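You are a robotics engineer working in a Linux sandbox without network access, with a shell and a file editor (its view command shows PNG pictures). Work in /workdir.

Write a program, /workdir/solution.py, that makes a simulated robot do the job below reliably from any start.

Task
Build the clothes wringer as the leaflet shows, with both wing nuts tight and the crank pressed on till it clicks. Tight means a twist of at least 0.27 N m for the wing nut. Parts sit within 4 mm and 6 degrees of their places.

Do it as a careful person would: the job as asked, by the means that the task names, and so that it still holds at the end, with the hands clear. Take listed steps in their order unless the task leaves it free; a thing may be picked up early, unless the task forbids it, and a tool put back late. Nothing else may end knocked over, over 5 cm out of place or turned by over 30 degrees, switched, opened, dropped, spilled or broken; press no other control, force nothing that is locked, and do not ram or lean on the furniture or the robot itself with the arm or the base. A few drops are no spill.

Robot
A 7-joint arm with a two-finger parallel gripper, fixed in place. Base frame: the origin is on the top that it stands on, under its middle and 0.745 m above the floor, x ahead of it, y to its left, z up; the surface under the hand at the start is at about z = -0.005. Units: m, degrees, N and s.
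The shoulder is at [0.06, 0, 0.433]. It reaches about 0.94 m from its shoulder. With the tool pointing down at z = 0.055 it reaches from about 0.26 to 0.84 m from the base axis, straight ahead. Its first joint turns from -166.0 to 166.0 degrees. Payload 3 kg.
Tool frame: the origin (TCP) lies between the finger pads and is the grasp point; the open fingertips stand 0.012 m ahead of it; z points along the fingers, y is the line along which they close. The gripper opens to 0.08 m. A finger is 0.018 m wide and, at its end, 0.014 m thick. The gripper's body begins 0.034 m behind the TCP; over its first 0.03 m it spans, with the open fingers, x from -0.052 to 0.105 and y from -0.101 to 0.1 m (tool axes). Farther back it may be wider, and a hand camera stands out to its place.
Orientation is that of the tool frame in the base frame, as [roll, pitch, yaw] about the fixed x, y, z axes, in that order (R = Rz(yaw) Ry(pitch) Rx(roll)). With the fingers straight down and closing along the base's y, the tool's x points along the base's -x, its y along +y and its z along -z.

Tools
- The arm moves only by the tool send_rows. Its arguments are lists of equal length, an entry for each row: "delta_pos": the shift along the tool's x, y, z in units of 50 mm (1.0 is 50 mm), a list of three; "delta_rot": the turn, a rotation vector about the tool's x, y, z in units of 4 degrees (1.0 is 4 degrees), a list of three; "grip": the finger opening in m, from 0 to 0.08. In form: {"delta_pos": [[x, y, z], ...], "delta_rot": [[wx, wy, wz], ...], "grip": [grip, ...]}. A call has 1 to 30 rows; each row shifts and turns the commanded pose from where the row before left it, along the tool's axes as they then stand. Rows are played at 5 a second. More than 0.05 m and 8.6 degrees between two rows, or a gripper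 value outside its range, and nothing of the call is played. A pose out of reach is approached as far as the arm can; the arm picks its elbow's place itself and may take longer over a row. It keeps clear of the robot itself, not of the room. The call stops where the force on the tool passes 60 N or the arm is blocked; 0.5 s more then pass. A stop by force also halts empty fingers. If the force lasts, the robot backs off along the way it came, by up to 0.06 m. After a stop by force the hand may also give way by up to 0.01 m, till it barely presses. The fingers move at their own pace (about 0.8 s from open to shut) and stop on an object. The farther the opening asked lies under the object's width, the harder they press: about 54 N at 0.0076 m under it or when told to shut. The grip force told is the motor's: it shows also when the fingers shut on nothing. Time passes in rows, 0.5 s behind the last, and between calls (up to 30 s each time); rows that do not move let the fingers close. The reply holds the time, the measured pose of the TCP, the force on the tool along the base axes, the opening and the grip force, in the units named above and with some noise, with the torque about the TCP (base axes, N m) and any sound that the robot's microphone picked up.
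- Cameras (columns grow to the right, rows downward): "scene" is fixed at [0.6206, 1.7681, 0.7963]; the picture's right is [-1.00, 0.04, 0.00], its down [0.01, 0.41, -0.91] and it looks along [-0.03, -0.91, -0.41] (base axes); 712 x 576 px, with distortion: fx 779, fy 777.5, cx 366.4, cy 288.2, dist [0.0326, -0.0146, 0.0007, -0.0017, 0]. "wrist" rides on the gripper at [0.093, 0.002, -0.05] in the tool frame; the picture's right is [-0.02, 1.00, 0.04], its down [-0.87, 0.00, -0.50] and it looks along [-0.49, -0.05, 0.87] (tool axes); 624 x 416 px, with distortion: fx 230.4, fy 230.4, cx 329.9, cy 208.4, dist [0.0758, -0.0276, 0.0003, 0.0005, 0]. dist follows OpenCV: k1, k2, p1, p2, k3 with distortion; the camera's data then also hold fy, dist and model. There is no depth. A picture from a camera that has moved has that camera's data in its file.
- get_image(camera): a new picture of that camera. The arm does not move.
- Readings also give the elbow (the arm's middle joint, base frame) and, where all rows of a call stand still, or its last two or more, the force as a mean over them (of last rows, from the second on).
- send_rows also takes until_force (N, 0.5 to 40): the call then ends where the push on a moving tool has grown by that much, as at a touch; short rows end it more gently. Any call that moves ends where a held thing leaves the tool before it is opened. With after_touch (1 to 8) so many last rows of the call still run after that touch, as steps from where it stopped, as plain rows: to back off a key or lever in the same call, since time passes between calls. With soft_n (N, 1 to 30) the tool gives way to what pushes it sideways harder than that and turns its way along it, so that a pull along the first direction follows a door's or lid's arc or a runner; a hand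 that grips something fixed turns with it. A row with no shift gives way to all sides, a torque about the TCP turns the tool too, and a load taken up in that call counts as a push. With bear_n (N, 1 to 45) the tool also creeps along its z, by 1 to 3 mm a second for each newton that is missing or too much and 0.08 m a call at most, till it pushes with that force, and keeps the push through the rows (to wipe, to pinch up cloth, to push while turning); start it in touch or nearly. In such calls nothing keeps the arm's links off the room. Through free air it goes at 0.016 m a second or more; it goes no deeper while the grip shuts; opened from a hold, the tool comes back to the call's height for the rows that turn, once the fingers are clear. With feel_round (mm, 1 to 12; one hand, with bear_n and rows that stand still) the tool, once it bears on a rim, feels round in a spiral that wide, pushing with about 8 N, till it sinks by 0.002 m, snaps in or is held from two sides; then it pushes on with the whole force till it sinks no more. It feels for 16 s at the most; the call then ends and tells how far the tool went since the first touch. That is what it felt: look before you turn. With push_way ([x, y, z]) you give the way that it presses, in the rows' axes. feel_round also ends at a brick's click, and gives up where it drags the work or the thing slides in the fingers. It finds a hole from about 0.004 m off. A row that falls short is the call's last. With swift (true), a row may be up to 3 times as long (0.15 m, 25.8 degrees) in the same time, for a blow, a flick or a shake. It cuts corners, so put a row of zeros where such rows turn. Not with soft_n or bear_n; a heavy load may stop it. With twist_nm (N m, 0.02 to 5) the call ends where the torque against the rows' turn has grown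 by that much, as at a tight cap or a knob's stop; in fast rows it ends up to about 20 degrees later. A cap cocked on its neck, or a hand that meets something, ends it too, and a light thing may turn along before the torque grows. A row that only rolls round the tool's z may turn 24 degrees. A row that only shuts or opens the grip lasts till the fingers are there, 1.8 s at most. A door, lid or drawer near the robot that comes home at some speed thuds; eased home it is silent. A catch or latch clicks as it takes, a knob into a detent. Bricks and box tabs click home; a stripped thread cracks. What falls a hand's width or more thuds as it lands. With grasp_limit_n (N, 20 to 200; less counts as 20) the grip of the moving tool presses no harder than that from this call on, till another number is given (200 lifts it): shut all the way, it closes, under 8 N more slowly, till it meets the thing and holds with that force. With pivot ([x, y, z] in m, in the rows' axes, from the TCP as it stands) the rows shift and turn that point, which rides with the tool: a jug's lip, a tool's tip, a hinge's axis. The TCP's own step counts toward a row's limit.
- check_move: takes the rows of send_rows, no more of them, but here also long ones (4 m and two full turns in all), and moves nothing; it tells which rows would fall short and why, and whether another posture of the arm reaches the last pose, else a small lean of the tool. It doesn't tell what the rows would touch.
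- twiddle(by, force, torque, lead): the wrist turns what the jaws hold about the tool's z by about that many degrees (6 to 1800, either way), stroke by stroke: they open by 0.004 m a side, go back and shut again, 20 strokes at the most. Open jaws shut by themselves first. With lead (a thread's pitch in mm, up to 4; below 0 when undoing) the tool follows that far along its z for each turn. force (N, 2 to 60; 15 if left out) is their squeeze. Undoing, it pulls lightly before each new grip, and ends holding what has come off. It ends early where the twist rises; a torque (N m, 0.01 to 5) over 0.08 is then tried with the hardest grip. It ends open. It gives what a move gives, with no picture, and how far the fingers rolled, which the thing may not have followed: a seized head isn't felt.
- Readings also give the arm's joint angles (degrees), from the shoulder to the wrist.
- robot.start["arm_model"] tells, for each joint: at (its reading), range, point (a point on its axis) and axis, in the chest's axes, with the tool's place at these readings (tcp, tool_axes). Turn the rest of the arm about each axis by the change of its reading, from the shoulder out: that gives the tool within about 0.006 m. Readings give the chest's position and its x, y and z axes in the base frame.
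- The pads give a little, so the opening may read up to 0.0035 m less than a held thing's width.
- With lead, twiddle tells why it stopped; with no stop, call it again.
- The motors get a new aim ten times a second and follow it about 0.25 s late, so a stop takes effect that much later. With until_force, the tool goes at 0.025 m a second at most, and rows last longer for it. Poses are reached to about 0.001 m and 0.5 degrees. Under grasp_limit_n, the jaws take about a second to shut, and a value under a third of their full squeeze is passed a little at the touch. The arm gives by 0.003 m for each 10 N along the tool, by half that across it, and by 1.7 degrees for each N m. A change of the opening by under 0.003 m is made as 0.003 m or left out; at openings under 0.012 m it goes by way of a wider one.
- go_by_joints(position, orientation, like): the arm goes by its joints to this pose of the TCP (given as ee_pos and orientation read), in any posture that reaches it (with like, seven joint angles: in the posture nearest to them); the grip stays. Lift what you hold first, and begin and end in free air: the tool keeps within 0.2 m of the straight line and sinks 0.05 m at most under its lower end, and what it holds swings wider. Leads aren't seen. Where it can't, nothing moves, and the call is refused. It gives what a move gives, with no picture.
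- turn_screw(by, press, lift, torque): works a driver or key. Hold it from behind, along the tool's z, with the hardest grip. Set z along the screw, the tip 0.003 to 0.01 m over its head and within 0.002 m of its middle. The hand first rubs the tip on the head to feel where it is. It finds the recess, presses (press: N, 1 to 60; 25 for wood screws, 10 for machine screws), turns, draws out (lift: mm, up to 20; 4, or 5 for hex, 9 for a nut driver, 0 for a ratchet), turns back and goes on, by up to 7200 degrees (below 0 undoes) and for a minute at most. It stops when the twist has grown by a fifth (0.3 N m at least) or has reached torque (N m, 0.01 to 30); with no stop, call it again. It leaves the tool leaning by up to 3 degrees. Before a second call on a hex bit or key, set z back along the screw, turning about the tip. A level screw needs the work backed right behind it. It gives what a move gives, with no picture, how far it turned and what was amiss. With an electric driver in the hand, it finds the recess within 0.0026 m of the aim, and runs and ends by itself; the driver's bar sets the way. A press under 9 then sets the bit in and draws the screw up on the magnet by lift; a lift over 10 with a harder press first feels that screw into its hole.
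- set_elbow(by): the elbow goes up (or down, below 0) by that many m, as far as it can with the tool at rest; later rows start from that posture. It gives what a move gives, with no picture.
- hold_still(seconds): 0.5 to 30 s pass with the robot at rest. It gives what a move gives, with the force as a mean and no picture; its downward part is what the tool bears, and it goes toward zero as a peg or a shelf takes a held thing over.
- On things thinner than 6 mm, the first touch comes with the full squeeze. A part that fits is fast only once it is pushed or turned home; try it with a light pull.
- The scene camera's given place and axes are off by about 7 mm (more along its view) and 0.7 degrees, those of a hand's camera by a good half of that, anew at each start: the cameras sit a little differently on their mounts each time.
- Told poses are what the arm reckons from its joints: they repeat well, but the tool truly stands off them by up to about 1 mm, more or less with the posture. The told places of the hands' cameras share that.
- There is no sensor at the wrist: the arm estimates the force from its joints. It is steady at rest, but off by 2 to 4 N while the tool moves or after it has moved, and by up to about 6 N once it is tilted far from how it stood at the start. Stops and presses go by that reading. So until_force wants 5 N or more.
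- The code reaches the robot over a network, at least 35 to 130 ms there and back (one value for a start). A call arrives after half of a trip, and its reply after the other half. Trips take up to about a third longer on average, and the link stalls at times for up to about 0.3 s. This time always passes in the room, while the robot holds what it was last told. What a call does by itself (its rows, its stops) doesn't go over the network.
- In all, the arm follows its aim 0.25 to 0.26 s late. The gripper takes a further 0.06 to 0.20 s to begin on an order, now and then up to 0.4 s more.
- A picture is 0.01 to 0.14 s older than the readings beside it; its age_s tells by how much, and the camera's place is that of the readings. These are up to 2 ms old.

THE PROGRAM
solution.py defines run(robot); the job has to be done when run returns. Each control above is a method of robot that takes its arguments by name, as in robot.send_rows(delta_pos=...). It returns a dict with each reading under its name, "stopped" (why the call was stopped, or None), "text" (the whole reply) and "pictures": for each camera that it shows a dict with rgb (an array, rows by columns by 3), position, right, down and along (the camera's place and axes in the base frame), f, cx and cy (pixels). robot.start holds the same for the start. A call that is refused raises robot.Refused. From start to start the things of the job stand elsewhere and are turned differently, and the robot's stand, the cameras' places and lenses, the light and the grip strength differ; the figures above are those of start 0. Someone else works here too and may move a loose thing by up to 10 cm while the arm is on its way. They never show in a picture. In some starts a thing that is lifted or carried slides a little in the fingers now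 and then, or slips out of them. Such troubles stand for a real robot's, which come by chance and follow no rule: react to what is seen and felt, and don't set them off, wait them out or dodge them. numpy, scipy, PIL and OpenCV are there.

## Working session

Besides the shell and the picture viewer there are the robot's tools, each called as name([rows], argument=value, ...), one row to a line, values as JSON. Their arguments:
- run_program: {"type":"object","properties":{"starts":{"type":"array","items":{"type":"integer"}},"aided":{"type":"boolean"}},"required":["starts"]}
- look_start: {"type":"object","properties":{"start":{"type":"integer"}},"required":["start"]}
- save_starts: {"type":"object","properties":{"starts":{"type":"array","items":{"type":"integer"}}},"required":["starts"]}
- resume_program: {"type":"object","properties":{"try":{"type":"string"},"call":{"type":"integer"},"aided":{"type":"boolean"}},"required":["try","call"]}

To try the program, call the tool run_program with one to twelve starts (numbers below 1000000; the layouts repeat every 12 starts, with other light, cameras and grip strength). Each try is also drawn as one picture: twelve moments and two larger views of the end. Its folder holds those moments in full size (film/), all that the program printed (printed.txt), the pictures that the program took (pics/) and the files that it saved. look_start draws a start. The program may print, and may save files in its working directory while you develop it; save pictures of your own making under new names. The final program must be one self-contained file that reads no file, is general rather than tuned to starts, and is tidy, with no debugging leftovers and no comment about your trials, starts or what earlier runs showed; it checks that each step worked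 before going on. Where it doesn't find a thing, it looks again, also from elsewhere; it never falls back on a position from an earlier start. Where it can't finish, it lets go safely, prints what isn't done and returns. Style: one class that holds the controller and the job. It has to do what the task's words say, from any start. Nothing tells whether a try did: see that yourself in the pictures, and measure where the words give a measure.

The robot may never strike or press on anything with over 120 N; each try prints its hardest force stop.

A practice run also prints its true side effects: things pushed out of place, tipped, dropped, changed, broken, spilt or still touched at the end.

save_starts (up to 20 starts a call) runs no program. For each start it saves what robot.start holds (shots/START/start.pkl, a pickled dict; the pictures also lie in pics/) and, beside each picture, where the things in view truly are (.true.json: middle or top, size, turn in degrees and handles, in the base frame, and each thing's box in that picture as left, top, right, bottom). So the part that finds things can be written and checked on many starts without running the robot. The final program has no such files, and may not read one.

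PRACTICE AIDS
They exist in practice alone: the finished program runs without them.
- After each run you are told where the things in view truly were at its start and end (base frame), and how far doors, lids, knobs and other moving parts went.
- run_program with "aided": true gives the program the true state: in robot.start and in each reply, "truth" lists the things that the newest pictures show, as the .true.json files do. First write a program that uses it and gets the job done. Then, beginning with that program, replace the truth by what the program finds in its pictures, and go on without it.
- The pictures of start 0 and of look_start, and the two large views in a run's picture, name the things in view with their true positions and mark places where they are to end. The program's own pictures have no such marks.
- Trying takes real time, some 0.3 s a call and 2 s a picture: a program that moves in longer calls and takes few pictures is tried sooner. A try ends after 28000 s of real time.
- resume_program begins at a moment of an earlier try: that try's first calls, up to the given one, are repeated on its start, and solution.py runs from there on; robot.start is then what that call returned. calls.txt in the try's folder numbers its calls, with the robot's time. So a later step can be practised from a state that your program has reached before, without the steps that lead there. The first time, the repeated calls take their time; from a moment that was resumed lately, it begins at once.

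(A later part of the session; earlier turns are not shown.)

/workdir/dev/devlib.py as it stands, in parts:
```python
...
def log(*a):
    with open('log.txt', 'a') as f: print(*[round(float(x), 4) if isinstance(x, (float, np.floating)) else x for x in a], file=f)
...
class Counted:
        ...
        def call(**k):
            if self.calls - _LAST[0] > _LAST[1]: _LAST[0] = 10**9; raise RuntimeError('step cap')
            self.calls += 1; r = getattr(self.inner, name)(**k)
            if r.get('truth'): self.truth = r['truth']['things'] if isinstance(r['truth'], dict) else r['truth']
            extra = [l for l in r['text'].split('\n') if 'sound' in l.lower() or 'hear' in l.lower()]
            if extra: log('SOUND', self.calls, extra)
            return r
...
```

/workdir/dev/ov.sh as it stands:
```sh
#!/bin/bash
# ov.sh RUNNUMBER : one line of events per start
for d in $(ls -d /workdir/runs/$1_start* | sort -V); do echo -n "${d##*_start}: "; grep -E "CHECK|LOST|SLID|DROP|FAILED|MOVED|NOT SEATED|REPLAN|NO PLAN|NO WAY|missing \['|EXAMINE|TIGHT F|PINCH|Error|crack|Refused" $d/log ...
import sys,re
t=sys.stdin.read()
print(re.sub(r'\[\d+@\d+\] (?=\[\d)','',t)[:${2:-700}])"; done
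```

```bash
cd /workdir; bash dev/ov.sh 025; cat runs/025_start*/printed.txt | head -20; grep -n "force on the tool\|passed\|blocked" runs/025_start*/log.txt | cut -c1-330
```

```text
24: [3@88] RFFT [9@211] pinch-bar DROP-bar pinch-bar [13@435] EXAMINE nut 3 pinch-nut [15@606] SLID RTTT [18@701] 
25: [0@27] SLID RTTT [1@52] SLID RTTT [6@152] SLID RTTT [12@263] LOST nut [17@560] SLID RTTF [18@615] 
26: [2@69] RFFF SLID RTTF [6@185] SLID RTTT [9@240] pinch-bar DROP-bar SLID RTTF [12@360] TF LOST nut [13@493] EXAMINE nut 3 pinch-nut DROP-nut DROP-nut DROP-nut [15@735] DROP-guide [17@798] EXAMINE crank 3 [18@857] 
27: [9@200] pinch-bar [13@396] EXAMINE nut 3 pinch-nut [17@607] EXAMINE crank 3 pinch-crank LOST crank [18@680] 
28: [9@196] pinch-bar [18@680] 
29: [18@589] 
30: [12@285] EXAMINE nut 3 EXAMINE nut 3 [13@427] EXAMINE nut 3 pinch-nut [15@604] SLID RTTT SLID RTTT SLID RTTF SLID RTTF [17@669] SLID RTTF [18@725] 
31: [1@49] SLID RTTT [2@73] EXAMINE fork 3 pinch-fork [9@263] pinch-bar TF pinch-bar SLID RTTF SLID RTTF [12@368] SLID RTTF [17@705] SLID RTTF [18@759] 
32: [4@106] SLID RTTT [9@199] SLID RTTF [13@422] EXAMINE nut 3 pinch-nut [14@565] DROP-shelf NO PLAN shelf NO PLAN shelf EXAMINE shelf 3 LOST shelf NO PLAN shelf EXAMINE shelf 3     if self.calls - _LAST[0] > _LAST[1]: _LAST[0] = 10**9; raise RuntimeError('step cap') RuntimeError: step cap 
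33: [9@197] pinch-bar DROP-bar SLID RTTF [13@406] DROP-nut [18@642] 
34: [18@25] 
35: [0@29] SLID RTTF [6@168] EXAMINE block 3 pinch-block [7@209] LOST spring DROP-spring DROP-spring [8@275] LOST spring NO PLAN spring NO PLAN spring LOST spring LOST spring     if self.calls - _LAST[0] > _LAST[1]: _LAST[0] = 10**9; raise RuntimeError('step cap') RuntimeError: step cap 
            ^^^^^^^^^^^^^^^^^^^^^^^^^^^^^^^^^^^^^^^^^^^^^^^^^^^^^^^^^^^^^^^^^^^^^^^^^^^^
                                   grip=[float(self.grip)] * len(rows), **options))
                                   ^^^^^^^^^^^^^^^^^^^^^^^^^^^^^^^^^^^^^^^^^^^^^^^
  File "solution.py", line 1845, in call
    if self.calls - _LAST[0] > _LAST[1]: _LAST[0] = 10**9; raise RuntimeError('step cap')
                                                           ^^^^^^^^^^^^^^^^^^^^^^^^^^^^^^
RuntimeError: step cap

() for stance in stances if self.travel(self.stance(*stance))]
            ~~~~~~~~~~~~^^
  File "solution.py", line 921, in picture
    picture = self.robot.get_image(camera="wrist")["pictures"]["wrist"]
              ~~~~~~~~~~~~~~~~~~~~^^^^^^^^^^^^^^^^
  File "solution.py", line 1845, in call
    if self.calls - _LAST[0] > _LAST[1]: _LAST[0] = 10**9; raise RuntimeError('step cap')
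                                                           ^^^^^^^^^^^^^^^^^^^^^^^^^^^^^^
RuntimeError: step cap

runs/025_start24/log.txt:69:  play 7 {'until_force': 7} at [-17.   -0.1  32.2] err [-1.2  2.   0. ] 0.35 [2.8, -0.2, 2.4] open 0.0529 q [-0.0, 41.0, 8.0, 132.0, 9.0, 12.0, 52.0] stopped in row 7: the force on the tool changed by as much as was asked; the commanded pose now lies on the row's line, as far along as the tool got
runs/025_start24/log.txt:177:  play 21 {'until_force': 7} at [ 1.2 -0.2 62.5] err [0.2 0.7 2.6] 0.28 [-0.5, -0.8, -1.7] open 0.0375 q [9.0, 36.0, -1.0, 133.0, -74.0, 14.0, -45.0] stopped in row 21: the force on the tool changed by as much as was asked; the commanded pose now lies on the row's line, as far along as the tool got
runs/025_start24/log.txt:412:  play 17 {'until_force': 5} at [-415.3  -97.6   18.1] err [ 0.9 -0.9  0.6] 0.24 [1.7, 0.7, 5.3] open 0.052 q [-28.0, 84.0, 21.0, 50.0, 2.0, 35.0, -71.0] stopped in row 17: the force on the tool changed by as much as was asked; the commanded pose now lies on the row's line, as far along as the tool g
runs/025_start24/log.txt:419:  play 9 {'until_force': 7} at [-132.9 -182.4   31.5] err [0.3 0.1 7.4] 0.25 [2.3, -1.4, 2.7] open 0.0168 q [-23.0, 78.0, 38.0, 65.0, -19.0, 61.0, -148.0] stopped in row 7: the force on the tool changed by as much as was asked; the commanded pose now lies on the row's line, as far along as the tool g
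runs/025_start24/log.txt:420:  play 6 {'until_force': 9} at [-133.  -182.3   31.4] err [0.3 0.1 7.2] 0.54 [1.1, -2.2, 1.2] open 0.0168 q [-23.0, 78.0, 38.0, 65.0, -19.0, 61.0, -148.0] stopped in row 4: the force on the tool changed by as much as was asked; the commanded pose now lies on the row's line, as far along as the tool g
runs/025_start24/log.txt:543:  play 18 {'until_force': 5} at [347.9 -23.8  15. ] err [ 0.1 -0.2  7. ] 0.46 [1.7, -1.2, 2.4] open 0.0488 q [-15.0, 73.0, 45.0, 134.0, -1.0, -3.0, 71.0] stopped in row 5: the force on the tool changed by as much as was asked; the commanded pose now lies on the row's line, as far along as the tool go
runs/025_start24/log.txt:582:  play 7 {'until_force': 7} at [104.  -20.7 175.1] err [-1.1  0.4  2.9] 0.32 [2.7, -1.2, 2.0] open 0.0143 q [-50.0, 40.0, 66.0, 140.0, -63.0, 40.0, -59.0] stopped in row 6: the force on the tool changed by as much as was asked; the commanded pose now lies on the row's line, as far along as the tool g
runs/025_start24/log.txt:773:  play 19 {'until_force': 5} at [306.2   5.4  15.1] err [0.9 0.1 6.6] 0.63 [0.8, -4.0, 0.4] open 0.0485 q [33.0, 54.0, 14.0, 106.0, -4.0, 65.0, 12.0] stopped in row 5: the force on the tool changed by as much as was asked; the commanded pose now lies on the row's line, as far along as the tool got
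runs/025_start24/log.txt:811:  play 7 {'until_force': 7} at [-103.7   21.1  175.3] err [ 0.2 -0.3  2.5] 0.43 [2.0, -0.2, 3.3] open 0.0143 q [-7.0, 19.0, 5.0, 137.0, -4.0, 24.0, -122.0] stopped in row 6: the force on the tool changed by as much as was asked; the commanded pose now lies on the row's line, as far along as the tool 
runs/025_start24/log.txt:964:  play 7 {'until_force': 7} at [ 19.4 -59.5  99.7] err [0.8 0.  3. ] 0.08 [1.3, -1.9, 0.2] open 0.0338 q [11.0, 45.0, 8.0, 102.0, -16.0, 69.0, -95.0] stopped in row 7: the force on the tool changed by as much as was asked; the commanded pose now lies on the row's line, as far along as the tool got
runs/025_start24/log.txt:1109:  play 11 {'until_force': 7} at [151.   -0.3  59.2] err [-9.8 13.8  0.8] 0.33 [-1.3, 1.2, 1.1] open 0.0193 q [84.0, 53.0, -31.0, 127.0, -48.0, 49.0, -21.0] stopped in row 6: the force on the tool changed by as much as was asked; the commanded pose now lies on the row's line, as far along as the tool
runs/025_start25/log.txt:187:  play 21 {'until_force': 7} at [-1.1  0.5 60.1] err [ 0.  -1.3  1.2] 0.27 [-0.9, -0.1, -2.9] open 0.0361 q [-9.0, 41.0, 8.0, 118.0, 13.0, 33.0, 34.0] stopped in row 21: the force on the tool changed by as much as was asked; the commanded pose now lies on the row's line, as far along as the tool got
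runs/025_start25/log.txt:470:  play 16 {'until_force': 5} at [ 296.6 -169.8   14.4] err [ 0.3 -0.4  5.2] 0.27 [-3.8, 0.4, 1.7] open 0.0481 q [22.0, 75.0, 19.0, 62.0, -10.0, 90.0, 17.0] stopped in row 9: the force on the tool changed by as much as was asked; the commanded pose now lies on the row's line, as far along as the tool 
runs/025_start25/log.txt:543:  play 7 {'until_force': 7} at [100.4 -20.2 168. ] err [-0.3  0.7  0.4] 0.24 [-0.4, -0.8, 0.8] open 0.0137 q [-37.0, 27.0, 44.0, 138.0, -40.0, 28.0, -91.0] stopped in row 7: the force on the tool changed by as much as was asked; the commanded pose now lies on the row's line, as far along as the tool 
runs/025_start25/log.txt:663:  play 17 {'until_force': 5} at [349.6 -59.3  15.1] err [ 0.  -0.7  6.7] 0.23 [0.5, 1.0, -0.4] open 0.0481 q [41.0, 54.0, 16.0, 111.0, -64.0, 70.0, -9.0] stopped in row 4: the force on the tool changed by as much as was asked; the commanded pose now lies on the row's line, as far along as the tool go
runs/025_start25/log.txt:696:  play 7 {'until_force': 7} at [-100.    20.6  168.8] err [ 0.2 -0.1  1.3] 0.42 [-0.9, -0.4, 0.4] open 0.0137 q [-36.0, 33.0, 28.0, 119.0, -26.0, 34.0, -122.0] stopped in row 7: the force on the tool changed by as much as was asked; the commanded pose now lies on the row's line, as far along as the t
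runs/025_start25/log.txt:864:  play 8  at [ 191.3 -234.9   60.3] err [-0.4  1.2 12.7] 0.27 [-0.8, 0.1, -1.4] open 0.0322 q [28.0, 56.0, -11.0, 101.0, -70.0, -18.0, -122.0] stopped in row 8: the arm was blocked; the commanded pose is now the measured one
runs/025_start25/log.txt:969:  play 9 {'until_force': 7} at [ 249.2 -126.8   45.4] err [ 0.2 -0.2  3. ] 0.33 [-3.0, 0.7, -0.9] open 0.0148 q [17.0, 71.0, 8.0, 68.0, 18.0, 98.0, 8.0] stopped in row 9: the force on the tool changed by as much as was asked; the commanded pose now lies on the row's line, as far along as the tool got
runs/025_start26/log.txt:144:  play 13  at [382.2 145.1   7.1] err [-492.8  163.6  -27.9] 158.38 [3.6, -0.7, 3.0] open 0.0406 q [68.0, 39.0, -5.0, 152.0, -15.0, 12.0, -169.0] stopped in row 6: the force on the tool passed its limit at 138 N (the readings are from after the stop); the commanded pose is now the measured one
runs/025_start26/log.txt:183:  play 8 {'until_force': 7} at [ -25.  -181.7   52.8] err [ 0.1 -0.9  1.7] 0.36 [-2.1, 3.3, 0.2] open 0.0406 q [4.0, 65.0, -10.0, 76.0, 47.0, 76.0, -150.0] stopped in row 8: the force on the tool changed by as much as was asked; the commanded pose now lies on the row's line, as far along as the tool 
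runs/025_start26/log.txt:380:  play 7 {'until_force': 7} at [104.4  -1.  145.1] err [0.1 0.3 1.3] 0.16 [1.5, 0.3, 0.0] open 0.0132 q [63.0, 25.0, -44.0, 147.0, 34.0, 27.0, -44.0] stopped in row 7: the force on the tool changed by as much as was asked; the commanded pose now lies on the row's line, as far along as the tool got
runs/025_start26/log.txt:408:  play 8 {'until_force': 7} at [-103.7   -1.7  136.4] err [-0.8  0.8  1.3] 0.38 [1.0, -0.8, -0.8] open 0.0142 q [38.0, 43.0, -44.0, 121.0, 28.0, 44.0, -57.0] stopped in row 7: the force on the tool changed by as much as was asked; the commanded pose now lies on the row's line, as far along as the too
runs/025_start26/log.txt:427:  play 16 {'until_force': 5} at [-423.2   -8.4   17.4] err [ 1.3 -0.7  1.7] 0.42 [-2.1, 1.2, 0.8] open 0.0522 q [-11.0, 87.0, -40.0, 51.0, 80.0, 55.0, 83.0] stopped in row 15: the force on the tool changed by as much as was asked; the commanded pose now lies on the row's line, as far along as the too
runs/025_start26/log.txt:548:  play 14 {'until_force': 7} at [ -0.9  -0.3 196.6] err [ 0.9 -0.9 26.8] 0.26 [2.3, -0.4, -2.2] open 0.0168 q [-18.0, 12.0, 15.0, 146.0, -8.0, 23.0, -118.0] stopped in row 5: the force on the tool changed by as much as was asked; the commanded pose now lies on the row's line, as far along as the tool
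runs/025_start26/log.txt:549:  play 13 {'until_force': 9} at [ -0.7  -0.2 171.1] err [ 0.6 -0.7  1.8] 0.4 [-0.3, -1.8, 1.6] open 0.0168 q [-17.0, 16.0, 14.0, 145.0, -10.0, 20.0, -117.0] stopped in row 13: the force on the tool changed by as much as was asked; the commanded pose now lies on the row's line, as far along as the too
runs/025_start26/log.txt:636:  play 18 {'until_force': 5} at [249.9  43.9  15.6] err [0.1 0.7 5.1] 0.21 [4.0, -0.6, -0.4] open 0.0488 q [97.0, 56.0, -37.0, 148.0, -16.0, 9.0, -42.0] stopped in row 8: the force on the tool changed by as much as was asked; the commanded pose now lies on the row's line, as far along as the tool got
runs/025_start26/log.txt:692:  play 7 {'until_force': 7} at [104.8 -21.1 177.5] err [-0.8  0.1  2.2] 0.44 [1.5, 1.1, -1.0] open 0.0143 q [44.0, 13.0, -28.0, 150.0, 19.0, 19.0, -124.0] stopped in row 6: the force on the tool changed by as much as was asked; the commanded pose now lies on the row's line, as far along as the tool g
runs/025_start26/log.txt:867:  play 18 {'until_force': 5} at [ -29.9 -187.    15. ] err [ 0.2 -0.9  6.6] 0.35 [-1.0, 2.1, -0.9] open 0.0498 q [8.0, 90.0, -24.0, 35.0, 47.0, 100.0, 24.0] stopped in row 6: the force on the tool changed by as much as was asked; the commanded pose now lies on the row's line, as far along as the tool
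runs/025_start26/log.txt:900:  play 18 {'until_force': 5} at [  -3.  -142.2   15.2] err [0.1 0.  7.1] 0.61 [-0.9, 2.1, -0.4] open 0.049 q [30.0, 62.0, -27.0, 92.0, 36.0, 56.0, -16.0] stopped in row 7: the force on the tool changed by as much as was asked; the commanded pose now lies on the row's line, as far along as the tool go
runs/025_start26/log.txt:924:  play 17 {'until_force': 5} at [ -24.2 -181.5   14.8] err [ 0.1 -0.2  6.1] 0.42 [-2.8, 0.9, -1.7] open 0.049 q [-3.0, 58.0, 7.0, 94.0, 21.0, 38.0, -125.0] stopped in row 4: the force on the tool changed by as much as was asked; the commanded pose now lies on the row's line, as far along as the tool 
runs/025_start26/log.txt:956:  play 16 {'until_force': 5} at [ -21.8 -186.6   14.9] err [0.4 0.2 6.1] 0.12 [0.8, 0.3, -0.3] open 0.0496 q [-3.0, 64.0, 11.0, 80.0, -5.0, 56.0, -166.0] stopped in row 6: the force on the tool changed by as much as was asked; the commanded pose now lies on the row's line, as far along as the tool go
runs/025_start26/log.txt:987:  play 17 {'until_force': 5} at [ -26.5 -177.7   12.5] err [0.  0.1 6.2] 0.36 [-0.2, 1.1, -1.0] open 0.049 q [37.0, 64.0, -31.0, 96.0, 52.0, 37.0, 67.0] stopped in row 7: the force on the tool changed by as much as was asked; the commanded pose now lies on the row's line, as far along as the tool got
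runs/025_start26/log.txt:1011:  play 18 {'until_force': 5} at [ -13.8 -189.9   15.3] err [2.  0.9 6.6] 0.43 [1.6, -0.2, -0.5] open 0.0491 q [39.0, 73.0, -28.0, 78.0, -12.0, 60.0, -46.0] stopped in row 4: the force on the tool changed by as much as was asked; the commanded pose now lies on the row's line, as far along as the tool
runs/025_start26/log.txt:1045:  play 7 {'until_force': 7} at [-104.1   21.5  176.9] err [-1.2 -0.1  1.8] 0.24 [0.2, -0.9, -0.4] open 0.0142 q [-4.0, 20.0, -7.0, 136.0, 6.0, 24.0, -139.0] stopped in row 6: the force on the tool changed by as much as was asked; the commanded pose now lies on the row's line, as far along as the too
runs/025_start26/log.txt:1180:  play 7 {'until_force': 7} at [-20.5 -59.8 100.6] err [-0.2 -0.6  3.4] 0.24 [2.2, -0.7, -1.9] open 0.034 q [13.0, 44.0, -8.0, 104.0, -11.0, 65.0, -110.0] stopped in row 6: the force on the tool changed by as much as was asked; the commanded pose now lies on the row's line, as far along as the tool 
runs/025_start26/log.txt:1373:  play 11 {'until_force': 7} at [152.8  -0.5  59.9] err [-7.9 15.4 -0.1] 0.33 [3.8, -2.0, -1.4] open 0.0194 q [94.0, 62.0, -44.0, 138.0, -40.0, 31.0, -23.0] stopped in row 5: the force on the tool changed by as much as was asked; the commanded pose now lies on the row's line, as far along as the too
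runs/025_start27/log.txt:69:  play 7 {'until_force': 7} at [-16.4  -0.6  32.6] err [-1.3  1.2  0.4] 0.4 [2.2, -0.4, 0.7] open 0.0533 q [24.0, 39.0, -2.0, 136.0, 45.0, 12.0, 20.0] stopped in row 7: the force on the tool changed by as much as was asked; the commanded pose now lies on the row's line, as far along as the tool got
runs/025_start27/log.txt:203:  play 8 {'until_force': 7} at [-14.1  -0.5 100.3] err [0.6 0.7 2.5] 0.18 [0.5, 0.7, -4.0] open 0.0382 q [65.0, 39.0, -42.0, 135.0, 50.0, 39.0, 24.0] stopped in row 8: the force on the tool changed by as much as was asked; the commanded pose now lies on the row's line, as far along as the tool got
< truncated lines 70-124 >
...commanded pose now lies on the row's line, as far along as the tool
runs/025_start30/log.txt:787:  play 7 {'until_force': 7} at [-104.8   21.6  177.6] err [-1.  0.  0.] 0.42 [-0.5, 0.4, -1.1] open 0.0146 q [45.0, 21.0, -31.0, 137.0, 24.0, 26.0, -153.0] stopped in row 7: the force on the tool changed by as much as was asked; the commanded pose now lies on the row's line, as far along as the tool 
runs/025_start30/log.txt:963:  play 7 {'until_force': 7} at [  0.8 -61.  101.9] err [-0.7 -0.5  3.5] 0.19 [-1.5, 0.6, -0.6] open 0.0346 q [61.0, 46.0, -31.0, 110.0, 9.0, 63.0, -121.0] stopped in row 6: the force on the tool changed by as much as was asked; the commanded pose now lies on the row's line, as far along as the tool g
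runs/025_start30/log.txt:1158:  play 11 {'until_force': 7} at [151.3   0.1  61.7] err [-12.1   8.7   0.4] 0.4 [-1.1, 1.6, -3.1] open 0.0198 q [125.0, 64.0, -47.0, 142.0, -32.0, 27.0, -28.0] stopped in row 7: the force on the tool changed by as much as was asked; the commanded pose now lies on the row's line, as far along as the 
runs/025_start31/log.txt:112:  play 24 {'until_force': 7} at [100.  -15.7 157.9] err [ 1.8  0.7 22.9] 0.39 [-0.2, -3.9, -2.6] open 0.0226 q [-44.0, 25.0, 9.0, 128.0, -21.0, 64.0, -10.0] stopped in row 16: the force on the tool changed by as much as was asked; the commanded pose now lies on the row's line, as far along as the too
runs/025_start31/log.txt:113:  play 12 {'until_force': 9} at [100.2 -15.7 151.9] err [ 1.6  0.1 18.3] 0.27 [1.0, -2.9, -1.8] open 0.0226 q [-44.0, 26.0, 9.0, 128.0, -21.0, 63.0, -10.0] stopped in row 6: the force on the tool changed by as much as was asked; the commanded pose now lies on the row's line, as far along as the tool 
runs/025_start31/log.txt:278:  play 20 {'until_force': 7} at [-1.5 -0.3 60.4] err [0.2 0.7 1.5] 0.34 [-0.4, -0.8, -3.1] open 0.0365 q [-66.0, 36.0, 11.0, 130.0, 10.0, 26.0, 33.0] stopped in row 20: the force on the tool changed by as much as was asked; the commanded pose now lies on the row's line, as far along as the tool got
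runs/025_start31/log.txt:417:  play 8 {'until_force': 7} at [100.1  -2.5 136.6] err [0.4 0.1 0.4] 0.36 [-1.5, -0.3, 0.0] open 0.0132 q [-95.0, 27.0, 47.0, 146.0, -51.0, 32.0, 6.0] stopped in row 7: the force on the tool changed by as much as was asked; the commanded pose now lies on the row's line, as far along as the tool got
runs/025_start31/log.txt:449:  play 8 {'until_force': 7} at [-99.7  -3.2 147.8] err [ 1.  -0.2 10.4] 0.15 [0.3, -1.7, -1.6] open 0.0132 q [-96.0, 39.0, 40.0, 117.0, -47.0, 53.0, -16.0] stopped in row 4: the force on the tool changed by as much as was asked; the commanded pose now lies on the row's line, as far along as the tool 
runs/025_start31/log.txt:450:  play 7 {'until_force': 9} at [-99.8  -3.5 147.8] err [ 0.6 -0.2 11. ] 0.19 [0.5, -3.2, 0.0] open 0.013 q [-96.0, 39.0, 39.0, 117.0, -47.0, 53.0, -16.0] stopped in row 4: the force on the tool changed by as much as was asked; the commanded pose now lies on the row's line, as far along as the tool go
runs/025_start31/log.txt:454:  play 8 {'until_force': 7} at [-99.6  -4.4 138.8] err [-0.8  0.4  1.5] 0.26 [-1.6, -1.8, 1.8] open 0.013 q [-95.0, 40.0, 38.0, 117.0, -47.0, 53.0, -15.0] stopped in row 7: the force on the tool changed by as much as was asked; the commanded pose now lies on the row's line, as far along as the tool g
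runs/025_start31/log.txt:511:  play 8 {'until_force': 7} at [-134.3 -179.9   33. ] err [ 0.5 -0.5  1.6] 0.44 [-0.6, -0.9, -0.4] open 0.0161 q [-80.0, 86.0, 52.0, 55.0, -42.0, 77.0, -130.0] stopped in row 8: the force on the tool changed by as much as was asked; the commanded pose now lies on the row's line, as far along as the t
runs/025_start31/log.txt:654:  play 17 {'until_force': 5} at [ 272.7 -244.6    2.5] err [ 0.1 -1.5  4.9] 0.3 [0.3, -0.3, -0.3] open 0.0427 q [-48.0, 62.0, 31.0, 105.0, -60.0, 32.0, -14.0] stopped in row 9: the force on the tool changed by as much as was asked; the commanded pose now lies on the row's line, as far along as the to
runs/025_start31/log.txt:696:  play 18 {'until_force': 5} at [ -28.7 -173.6   15.4] err [-0.6  0.   6.6] 0.34 [0.8, -2.1, 0.2] open 0.049 q [-69.0, 79.0, 28.0, 61.0, -2.0, 81.0, 36.0] stopped in row 6: the force on the tool changed by as much as was asked; the commanded pose now lies on the row's line, as far along as the tool g
runs/025_start31/log.txt:730:  play 7 {'until_force': 7} at [100.1 -20.2 168.6] err [-0.2 -0.4  1.2] 0.39 [2.3, -0.9, 1.8] open 0.0139 q [-116.0, 33.0, 65.0, 147.0, -60.0, 34.0, -79.0] stopped in row 7: the force on the tool changed by as much as was asked; the commanded pose now lies on the row's line, as far along as the tool 
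runs/025_start31/log.txt:868:  play 18 {'until_force': 5} at [ 309.3 -152.8   12.7] err [ 0.8 -0.1  6.7] 0.52 [0.4, -1.7, -1.4] open 0.0475 q [-64.0, 62.0, 43.0, 122.0, -85.0, 36.0, -81.0] stopped in row 7: the force on the tool changed by as much as was asked; the commanded pose now lies on the row's line, as far along as the t
runs/025_start31/log.txt:893:  play 18 {'until_force': 5} at [ 290.4 -185.    15. ] err [ 0.1 -0.2  6.9] 0.26 [-1.5, -1.6, 1.6] open 0.047 q [-37.0, 79.0, 38.0, 68.0, -36.0, 99.0, 18.0] stopped in row 6: the force on the tool changed by as much as was asked; the commanded pose now lies on the row's line, as far along as the tool
runs/025_start31/log.txt:901:  play 9 {'until_force': 7} at [ 290.7 -179.7   22.9] err [0.7 0.2 1.6] 0.35 [-1.2, -1.8, -0.6] open 0.0343 q [-64.0, 83.0, 61.0, 96.0, -68.0, 85.0, -142.0] stopped in row 9: the force on the tool changed by as much as was asked; the commanded pose now lies on the row's line, as far along as the tool
runs/025_start31/log.txt:925:  play 7 {'until_force': 7} at [-99.2  20.5 168.8] err [-0.9  0.6  1.7] 0.2 [-0.2, -1.1, 0.8] open 0.0139 q [-131.0, 57.0, 69.0, 126.0, -72.0, 56.0, -98.0] stopped in row 6: the force on the tool changed by as much as was asked; the commanded pose now lies on the row's line, as far along as the tool 
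runs/025_start31/log.txt:1082:  play 6 {'until_force': 7} at [ -0.8 -57.   96.9] err [-0.8 -0.2  1. ] 0.38 [-0.8, -0.9, 0.9] open 0.0326 q [-91.0, 63.0, 55.0, 106.0, -63.0, 86.0, -85.0] stopped in row 6: the force on the tool changed by as much as was asked; the commanded pose now lies on the row's line, as far along as the tool
runs/025_start31/log.txt:1198:  play 9 {'until_force': 7} at [ 249.9 -184.2   45.2] err [-0.4  0.2  1.8] 0.41 [-0.2, -3.4, 0.0] open 0.0149 q [-28.0, 81.0, 27.0, 53.0, -29.0, 114.0, -9.0] stopped in row 9: the force on the tool changed by as much as was asked; the commanded pose now lies on the row's line, as far along as the to
runs/025_start31/log.txt:1223:  play 11 {'until_force': 7} at [140.9  -0.6  57.2] err [ 2.2 11.4  0.4] 0.33 [-1.1, -1.0, -1.1] open 0.0187 q [24.0, 49.0, -32.0, 140.0, -80.0, 42.0, 1.0] stopped in row 7: the force on the tool changed by as much as was asked; the commanded pose now lies on the row's line, as far along as the tool
runs/025_start32/log.txt:344:  play 8 {'until_force': 7} at [-101.5   -0.9  133.2] err [-0.6 -0.2  1.2] 0.36 [-0.1, 1.3, 0.6] open 0.0139 q [-12.0, 32.0, 14.0, 123.0, -22.0, 34.0, -20.0] stopped in row 8: the force on the tool changed by as much as was asked; the commanded pose now lies on the row's line, as far along as the too
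runs/025_start32/log.txt:498:  play 18 {'until_force': 5} at [279.5 -36.   12.6] err [ 0.  -0.2  7. ] 0.2 [1.6, -0.2, -0.5] open 0.0495 q [33.0, 45.0, 5.0, 130.0, -50.0, 5.0, -32.0] stopped in row 5: the force on the tool changed by as much as was asked; the commanded pose now lies on the row's line, as far along as the tool got
runs/025_start32/log.txt:525:  play 18 {'until_force': 5} at [ 274.6 -167.8   15.2] err [ 0.6 -0.2  6.3] 0.41 [-0.4, 1.2, -0.8] open 0.0482 q [40.0, 83.0, 9.0, 45.0, -7.0, 98.0, 3.0] stopped in row 8: the force on the tool changed by as much as was asked; the commanded pose now lies on the row's line, as far along as the tool go
runs/025_start32/log.txt:560:  play 7 {'until_force': 7} at [100.5 -20.2 173.8] err [ 0.8 -0.4  2.1] 0.47 [0.2, 1.5, 1.5] open 0.0142 q [-13.0, 19.0, 33.0, 143.0, -26.0, 23.0, -87.0] stopped in row 6: the force on the tool changed by as much as was asked; the commanded pose now lies on the row's line, as far along as the tool go
runs/025_start32/log.txt:736:  play 18 {'until_force': 5} at [279.8  -8.4  15.1] err [ 0.4 -0.1  6.1] 0.36 [1.9, 0.9, -1.1] open 0.0485 q [39.0, 54.0, 12.0, 106.0, -25.0, 68.0, -1.0] stopped in row 9: the force on the tool changed by as much as was asked; the commanded pose now lies on the row's line, as far along as the tool go
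runs/025_start32/log.txt:771:  play 7 {'until_force': 7} at [-100.9   20.7  173.2] err [-0.7 -0.3  1.6] 0.4 [0.9, -0.2, 0.8] open 0.0142 q [-28.0, 25.0, 27.0, 132.0, -24.0, 28.0, -112.0] stopped in row 6: the force on the tool changed by as much as was asked; the commanded pose now lies on the row's line, as far along as the too
runs/025_start33/log.txt:67:  play 7 {'until_force': 7} at [-17.1  -0.4  32.9] err [ 0.2 -0.1 -0.3] 0.52 [0.5, -1.0, -0.3] open 0.0538 q [-2.0, 48.0, 25.0, 123.0, -37.0, 21.0, 84.0] stopped in row 7: the force on the tool changed by as much as was asked; the commanded pose now lies on the row's line, as far along as the tool got
runs/025_start33/log.txt:174:  play 22 {'until_force': 7} at [13.8 -0.4 62.1] err [0.2 0.4 2.7] 0.23 [-0.7, 0.1, -5.4] open 0.0384 q [10.0, 40.0, 22.0, 124.0, -52.0, 34.0, -72.0] stopped in row 22: the force on the tool changed by as much as was asked; the commanded pose now lies on the row's line, as far along as the tool got
runs/025_start33/log.txt:337:  play 8 {'until_force': 7} at [-105.4   -1.4  138.1] err [0.5 1.  1.9] 0.45 [-1.6, -1.7, -0.2] open 0.0146 q [-1.0, 35.0, 24.0, 118.0, -29.0, 40.0, -14.0] stopped in row 8: the force on the tool changed by as much as was asked; the commanded pose now lies on the row's line, as far along as the tool 
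runs/025_start33/log.txt:356:  play 18 {'until_force': 5} at [-407.2  -49.1   22.6] err [-0.1  1.5  6. ] 0.46 [0.0, -1.3, 1.2] open 0.0526 q [9.0, 79.0, -4.0, 54.0, -1.0, 31.0, 81.0] stopped in row 10: the force on the tool changed by as much as was asked; the commanded pose now lies on the row's line, as far along as the tool g
runs/025_start33/log.txt:513:  play 17 {'until_force': 5} at [ 288.9 -118.    15.3] err [-0.3 -0.5  6.2] 0.34 [-2.5, -1.1, 1.1] open 0.05 q [64.0, 72.0, 10.0, 66.0, -25.0, 88.0, -10.0] stopped in row 7: the force on the tool changed by as much as was asked; the commanded pose now lies on the row's line, as far along as the tool 
runs/025_start33/log.txt:547:  play 7 {'until_force': 7} at [104.9 -21.5 178.4] err [-0.5  0.1  0.3] 0.43 [-1.3, -0.9, 1.3] open 0.0146 q [5.0, 21.0, 36.0, 138.0, -28.0, 27.0, -83.0] stopped in row 7: the force on the tool changed by as much as was asked; the commanded pose now lies on the row's line, as far along as the tool go
runs/025_start33/log.txt:679:  play 18 {'until_force': 5} at [327.  -40.7  14.9] err [-0.1  0.1  6.2] 0.52 [-0.8, -1.5, 0.4] open 0.0498 q [76.0, 50.0, -12.0, 132.0, -30.0, -24.0, 27.0] stopped in row 4: the force on the tool changed by as much as was asked; the commanded pose now lies on the row's line, as far along as the tool
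runs/025_start33/log.txt:714:  play 17 {'until_force': 5} at [341.9 -63.1  15.1] err [0.4 1.  6.6] 0.56 [-0.1, -1.7, 1.0] open 0.0496 q [102.0, 52.0, -25.0, 121.0, -3.0, 13.0, 98.0] stopped in row 4: the force on the tool changed by as much as was asked; the commanded pose now lies on the row's line, as far along as the tool got
runs/025_start33/log.txt:717:  play 6  at [341.7 -63.1  21.2] err [  0.1  -0.1 -18.9] 0.22 [0.3, -1.3, 1.5] open 0.0234 q [102.0, 51.0, -25.0, 122.0, -3.0, 14.0, 98.0] stopped in row 3: the force on the tool passed its limit at 60 N (the readings are from after the stop); the commanded pose is now the measured one
runs/025_start33/log.txt:758:  play 7 {'until_force': 7} at [-105.5   21.6  178.7] err [-0.7  0.4  2.6] 0.16 [-0.6, -1.1, 0.3] open 0.0146 q [1.0, 24.0, 19.0, 129.0, -15.0, 29.0, -116.0] stopped in row 6: the force on the tool changed by as much as was asked; the commanded pose now lies on the row's line, as far along as the too
runs/025_start33/log.txt:895:  play 7 {'until_force': 7} at [ -0.7 -60.1 101.2] err [ 0.  -0.9  3. ] 0.25 [-1.7, -1.3, 0.5] open 0.0346 q [25.0, 51.0, 16.0, 90.0, -24.0, 77.0, -95.0] stopped in row 6: the force on the tool changed by as much as was asked; the commanded pose now lies on the row's line, as far along as the tool go
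runs/025_start33/log.txt:896:  play 3 {'until_force': 9} at [ -0.7 -60.1 101.1] err [-0.1 -0.3  3. ] 0.23 [-1.5, -2.5, -0.1] open 0.0346 q [25.0, 51.0, 16.0, 90.0, -24.0, 77.0, -95.0] stopped in row 3: the force on the tool changed by as much as was asked; the commanded pose now lies on the row's line, as far along as the tool g
runs/025_start33/log.txt:948:  play 3 {'until_force': 9} at [ 323.1 -252.1   14. ] err [-1.  -0.2  4.6] 0.63 [0.1, -1.3, 0.1] open 0.0336 q [69.0, 68.0, 2.0, 75.0, -52.0, 42.0, -64.0] stopped in row 3: the force on the tool changed by as much as was asked; the commanded pose now lies on the row's line, as far along as the tool g
runs/025_start33/log.txt:987:  play 9 {'until_force': 7} at [ 310.1 -100.9   48. ] err [-0.3  0.3  1.7] 0.31 [-2.0, -0.1, 0.8] open 0.0173 q [62.0, 45.0, 5.0, 114.0, -35.0, 27.0, -52.0] stopped in row 9: the force on the tool changed by as much as was asked; the commanded pose now lies on the row's line, as far along as the tool
runs/025_start33/log.txt:1011:  play 11 {'until_force': 7} at [152.5   0.1  60.7] err [-13.1   8.6  -0.7] 0.1 [1.9, -2.0, -0.1] open 0.0198 q [86.0, 48.0, -16.0, 123.0, -64.0, 59.0, -16.0] stopped in row 6: the force on the tool changed by as much as was asked; the commanded pose now lies on the row's line, as far along as the t
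runs/025_start35/log.txt:247:  play 8 {'until_force': 7} at [ -0.1  -0.9 101.1] err [0.7 0.  5.1] 0.78 [-1.3, 1.1, -4.0] open 0.037 q [27.0, 34.0, -1.0, 125.0, -23.0, 29.0, -99.0] stopped in row 7: the force on the tool changed by as much as was asked; the commanded pose now lies on the row's line, as far along as the tool got
runs/025_start35/log.txt:248:  play 3 {'until_force': 9} at [ -0.5  -0.  100.3] err [ 0.2 -0.7  3.5] 1.11 [0.1, -0.1, -4.8] open 0.037 q [26.0, 34.0, -0.0, 125.0, -22.0, 29.0, -100.0] stopped in row 3: the force on the tool changed by as much as was asked; the commanded pose now lies on the row's line, as far along as the tool g
runs/025_start35/log.txt:319:  play 9 {'until_force': 7} at [296.9  36.9  20. ] err [0.2 0.5 3. ] 0.2 [-0.3, 0.6, 1.8] open 0.0456 q [69.0, 41.0, -7.0, 131.0, 12.0, 29.0, -9.0] stopped in row 8: the force on the tool changed by as much as was asked; the commanded pose now lies on the row's line, as far along as the tool got
```

```bash
cd /workdir && cat > dev/ln.sh <<'EOF'
#!/bin/bash
# ln.sh run from to [width]: raw log lines, compacted
sed -n "$2,$3p" /workdir/runs/$1/log.txt | grep -v "^  review\|^follow" | sed "s/\.0,/,/g; s/\.0\]/]/g; s/  */ /g; s/\[ /[/g; s/'//g; s/, /,/g; s/the force on the tool changed.*/touch/; s/until_force/uf/; s/ call.*cpu [0-9]*//; s/; the commanded.*//" | cut -c1-${4:-190}
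EOF
bash dev/ln.sh 025_start26 132 150; echo; bash dev/ln.sh 025_start34 1 60 | grep -v "shot" | head -50
```

```text
 shot 25 sim 166.6
inspect fork 0.66 [0.66] moved [0.5 -0.4 -0. ] 0.0 TRUE[-0.3 -0.8 0.7] tilt 90
 play 2 at [344.9 131.6 50.4] err [0. 0.6 11.5] 0.15 [2.7,-1.4,-1.4] open 0.0523 q [1,40,37,153,-78,39,-148] 
 play 14 {uf: 9} at [344.8 132.2 47.6] err [-0.4 0.8 49.4] 0.37 [2,-0.5,-0.5] open 0.0523 q [2,41,37,152,-79,39,-147] 
 play 14 {uf: 9} at [344.5 132.3 6.2] err [-0.7 0.5 48.9] 0.6 [3.2,-1.4,0.5] open 0.0523 q [66,40,-11,154,-25,4,-181] 
 play 2 {grasp_limit_n: 200} at [344.8 132. 6.4] err [-0.6 0.9 49.1] 0.24 [1.3,-2.1,0.6] open 0.0406 q [66,40,-11,154,-25,4,-181] 
took fork width 40.1 40.6 [-0.4 0.3 -0.2] 59.0
 play 6 at [345. 131.8 26. ] err [-0.5 1.2 43.7] 0.24 [1.9,0,-1.4] open 0.0406 q [66,36,-11,157,-23,6,-183] 
travel [-22. -180.9 29.8] [110,280] False
 play 30 at [344.9 131.8 25.9] err [-421.7 127.5 -237.8] 158.21 [1.9,0,-1.4] open 0.0406 q [66,36,-11,157,-23,6,-183] 
 play 13 at [382.2 145.1 7.1] err [-492.8 163.6 -27.9] 158.38 [3.6,-0.7,3] open 0.0406 q [68,39,-5,152,-15,12,-169] stopped in row 6: the force on the tool passed its limit at 138 N (the rea
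REPLAN False False False
travel [-22. -180.9 29.8] [110,280] False
 play 30 at [30. -139. 258.] err [-0.8 0.2 1.4] 0.56 [-2.4,-0.7,-0.6] open 0.0406 q [33,19,-27,124,34,43,-129] 
 play 14 at [-21.9 -180.8 36.4] err [-0.1 0. 1.6] 0.5 [-1.2,2.6,-1.8] open 0.0406 q [20,56,-17,99,60,39,-131] 
 play 3 {uf: 10} at [-21.8 -181. 30.8] err [-0.1 0.2 2.3] 0.32 [-0.7,1.2,-0.8] open 0.0406 q [20,56,-17,98,60,40,-130] 
 shot 26 sim 190.8

 play 30 at [69.7 -9.8 245.4] err [-0.3 0. 0.4] 0.12 [-0.5,1.2,-0.1] open 0.08 q [78,-14,-70,154,-24,44,-182] 
 play 1 at [69.6 -9.5 245.1] err [-0.6 0.2 0.1] 0.12 [-0.7,1.1,-0.5] open 0.08 q [79,-14,-70,154,-24,43,-182] 
travel [-110. -10. 220.] [249,260] False
 play 30 at [12.7 -69.8 251.1] err [17.1 15.6 -0.8] 28.61 [-0.8,-1.5,0.7] open 0.08 q [-69,-92,82,174,89,96,-93] 
 play 21 at [-56.5 -153.8 262.5] err [62.9 -10.6 6.1] 28.8 [-1.9,0.9,1.4] open 0.08 q [-108,-76,74,167,80,100,12] 
travel [-290. -60. 200.] [266,234] False
 play 10 at [-155. -157.1 252.7] err [126.6 47.3 22.7] 20.73 [13.1,-6.2,12.4] open 0.0786 q [-118,-99,80,173,82,112,9] 
travel [-320. -70. 220.] [256,252] False
 play 11 at [-183.3 -156.7 253. ] err [126. 53.1 4.5] 45.9 [3,0.5,16.3] open 0.0798 q [-123,-99,80,173,80,111,-4] 
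travel [-20. -40. 220.] [256,223] False
 play 10 at [-182. -155.7 252.6] err [-102.6 -170.5 32.6] 44.2 [0.9,-3.2,17.1] open 0.0798 q [-122,-99,80,173,80,111,-4] 
travel [-70. -20. 220.] [256,256,238] False
 play 25 at [12.6 -88.7 238.3] err [86.1 9. 4.1] 22.63 [-0.3,0.1,-0.3] open 0.08 q [-69,-80,84,174,90,80,-65] 
travel [180. -130. 215.] [242,218] False
 play 13 at [180.6 -130.4 215. ] err [0.7 -0.1 0. ] 0.28 [0.2,1.6,0.6] open 0.08 q [-97,-80,96,129,60,81,-83] 
travel [360. -150. 140.] [219,143] False
 play 8 at [360.1 -149.7 140. ] err [0. 0.3 0. ] 0.28 [-0.6,0.5,0.4] open 0.08 q [-122,-84,105,92,71,84,-54] 
travel [360. 30. 140.] [144,143] False
 play 8 at [360. 29.6 139.7] err [0.2 -0.4 -0.3] 0.28 [-0.4,0.4,-0.1] open 0.08 q [-102,-80,106,101,72,84,-42] 
travel [400. -60. 140.] [143,143] False
 play 17 at [400.4 -59.9 139.9] err [0.3 0.2 -0.1] 0.23 [-1.4,0.5,0.3] open 0.08 q [-117,-78,108,98,89,84,34] 
travel [240. 20. 150.] [143,153] False
 play 8 at [240. 20.2 150.7] err [-0.1 0.2 0.7] 0.23 [-1.4,-0.4,0.4] open 0.08 q [-88,-71,104,134,92,80,26] 
travel [250. -170. 140.] [154,143] False
 play 8 at [251.6 -163.4 142.1] err [-1.2 6.7 2.1] 2.11 [-13.3,17.9,11.3] open 0.0798 q [-118,-76,105,119,88,86,10] 
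travel [370. -130. 140.] [146,143] False
 play 30 at [340.2 -146.9 137.8] err [4.3 -7. -2.7] 3.59 [3.1,2.7,4.7] open 0.08 q [-113,-83,104,112,100,77,-193] 
 play 12 at [352.3 -144.7 137.2] err [-10.4 -20.5 -2.8] 47.5 [0,0.8,-0.5] open 0.08 q [-160,-38,164,115,45,26,-209] 
travel [300. 20. 150.] [141,153] False
 play 9 at [350.6 -134.1 139. ] err [107.7 -121.4 -11. ] 36.12 [0.3,-0.2,0.3] open 0.08 q [-158,-37,163,116,44,26,-209] 
frame [303.4 31.6 -17.7] 0.8714 [-2.1 2.5 -2.4] 0.095
missing []
== CHECK 18 sim 57.6
travel [220. -100. 320.] [143,302] False
 play 30 at [240.4 -106.5 291.7] err [-0.3 0. 0.2] 0.34 [-1,0.4,0] open 0.08 q [-96,-47,96,132,61,59,2] 
 play 8 at [219.2 -99.7 319.5] err [-0.8 -0.1 -0.5] 0.34 [-0.8,0.3,1] open 0.08 q [-90,-54,88,134,62,67,48] 
```

View /workdir/runs/025_start34/film.png

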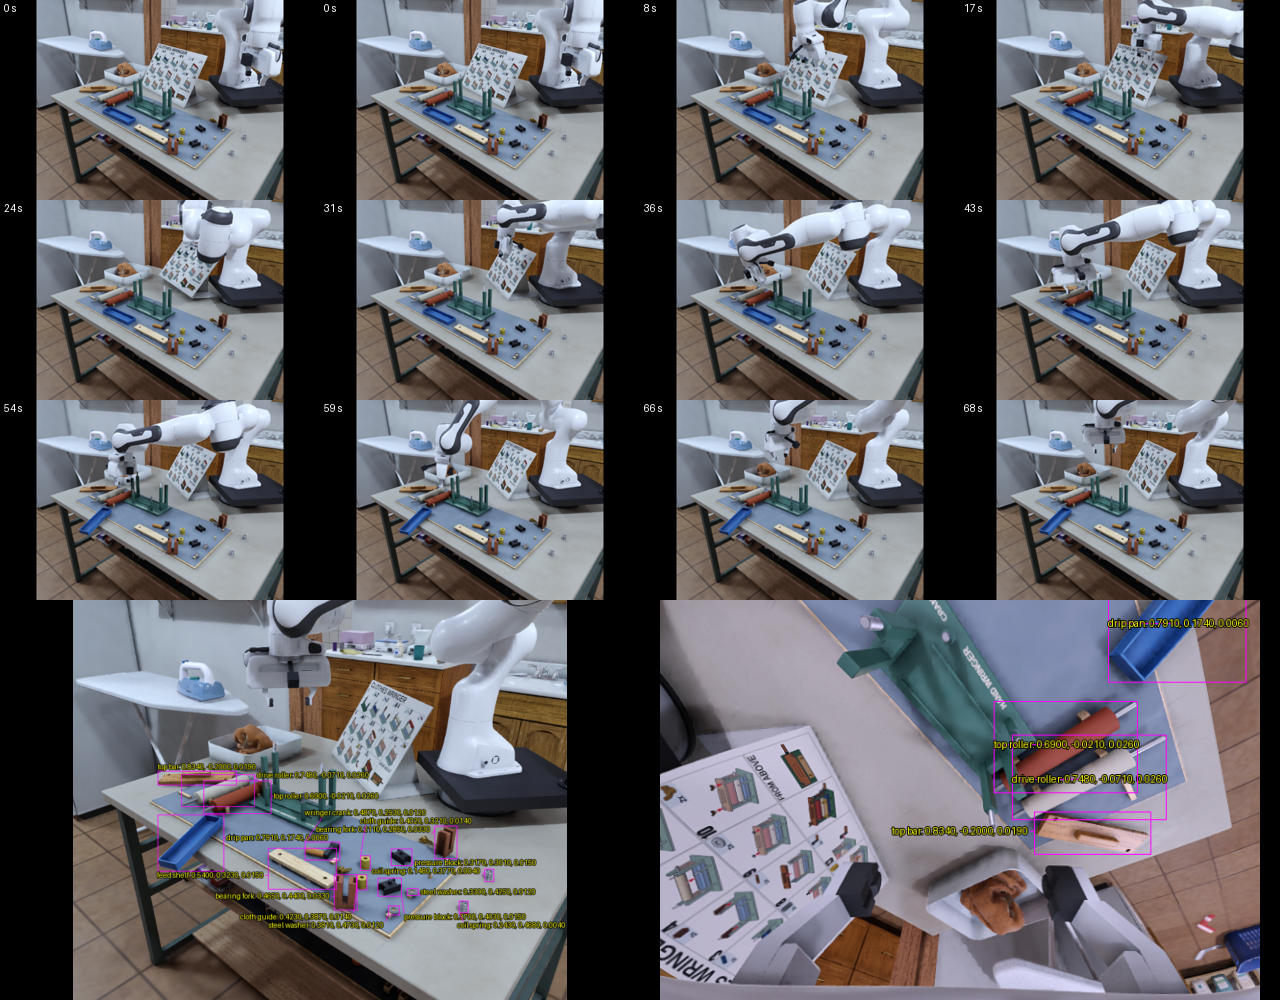

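```bash
cd /workdir && ls runs/025_start26 | head; sed -n 70,84p runs/025_start26/calls.txt | cut -c1-400; bash dev/ln.sh 025_start26 118 133; grep -rn "fell short\|falls short\|short" runs/00*/printed.txt runs/0*/log.txt | cut -c1-400 | head -5
```

```text
calls.txt
film
film.png
log.txt
pics
printed.txt
shots
solution.py
states
tiles
70 153.2 s send_rows
71 153.2 s get_image
72 154.6 s send_rows
73 156.9 s send_rows
74 164.7 s send_rows
75 165.6 s send_rows
76 166.6 s send_rows
77 166.6 s get_image
78 167.4 s send_rows
79 168.6 s send_rows
80 173.6 s send_rows
81 175.2 s send_rows
82 176.8 s send_rows
83 177.7 s send_rows
84 179.5 s send_rows
travel [387.7 95.3 45.4] [190,109] False
 play 25 at [388.2 94.7 46.3] err [0.3 0.8 0.8] 0.32 [2.5,0,-0.2] open 0.0523 q [12,42,35,145,-67,39,28] 
 shot 24 sim 153.2
travel [344.8 132. 46. ] [80,77] False
 play 4 at [345.8 131.1 77.4] err [0.2 1.3 1.4] 0.3 [2.2,-1.3,0] open 0.0523 q [5,31,36,156,-68,34,26] 
 play 11 {uf: 10} at [345.2 131.2 52.1] err [0.6 2. 7.5] 0.52 [3.7,0.2,0] open 0.0523 q [8,37,32,153,-74,34,30] 
inspect fork 0.62 [0.62] moved [-0.3 0.1 0. ] 0.2 TRUE[0.3 -0.6 0.7] tilt 90
plan fork moves 3 cost 33.2 at [366.8 113.6 2.1] up [-1. -0. -0.] l20 h140 > l20 h327 drop 0 w40 G[-4.7 0. 28.6] 
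travel [345. 132.1 96. ] [190,97] False
 play 30 at [345.7 130.3 104.7] err [1.1 1.6 7.1] 0.34 [2.2,-0.7,-0.9] open 0.0523 q [-8,29,50,159,-65,39,-154] 
 play 2 at [345.8 130.9 102.9] err [0.5 1.4 6.9] 0.33 [2.7,-1.4,0] open 0.0523 q [-8,30,49,159,-66,39,-156] 
travel [345. 132.1 46. ] [104,47] False
 play 3 at [345.3 131.6 50.9] err [0.2 0.6 4.9] 0.27 [2.9,-1.8,-1] open 0.0523 q [1,40,37,153,-78,39,-148] 
 shot 25 sim 166.6
```

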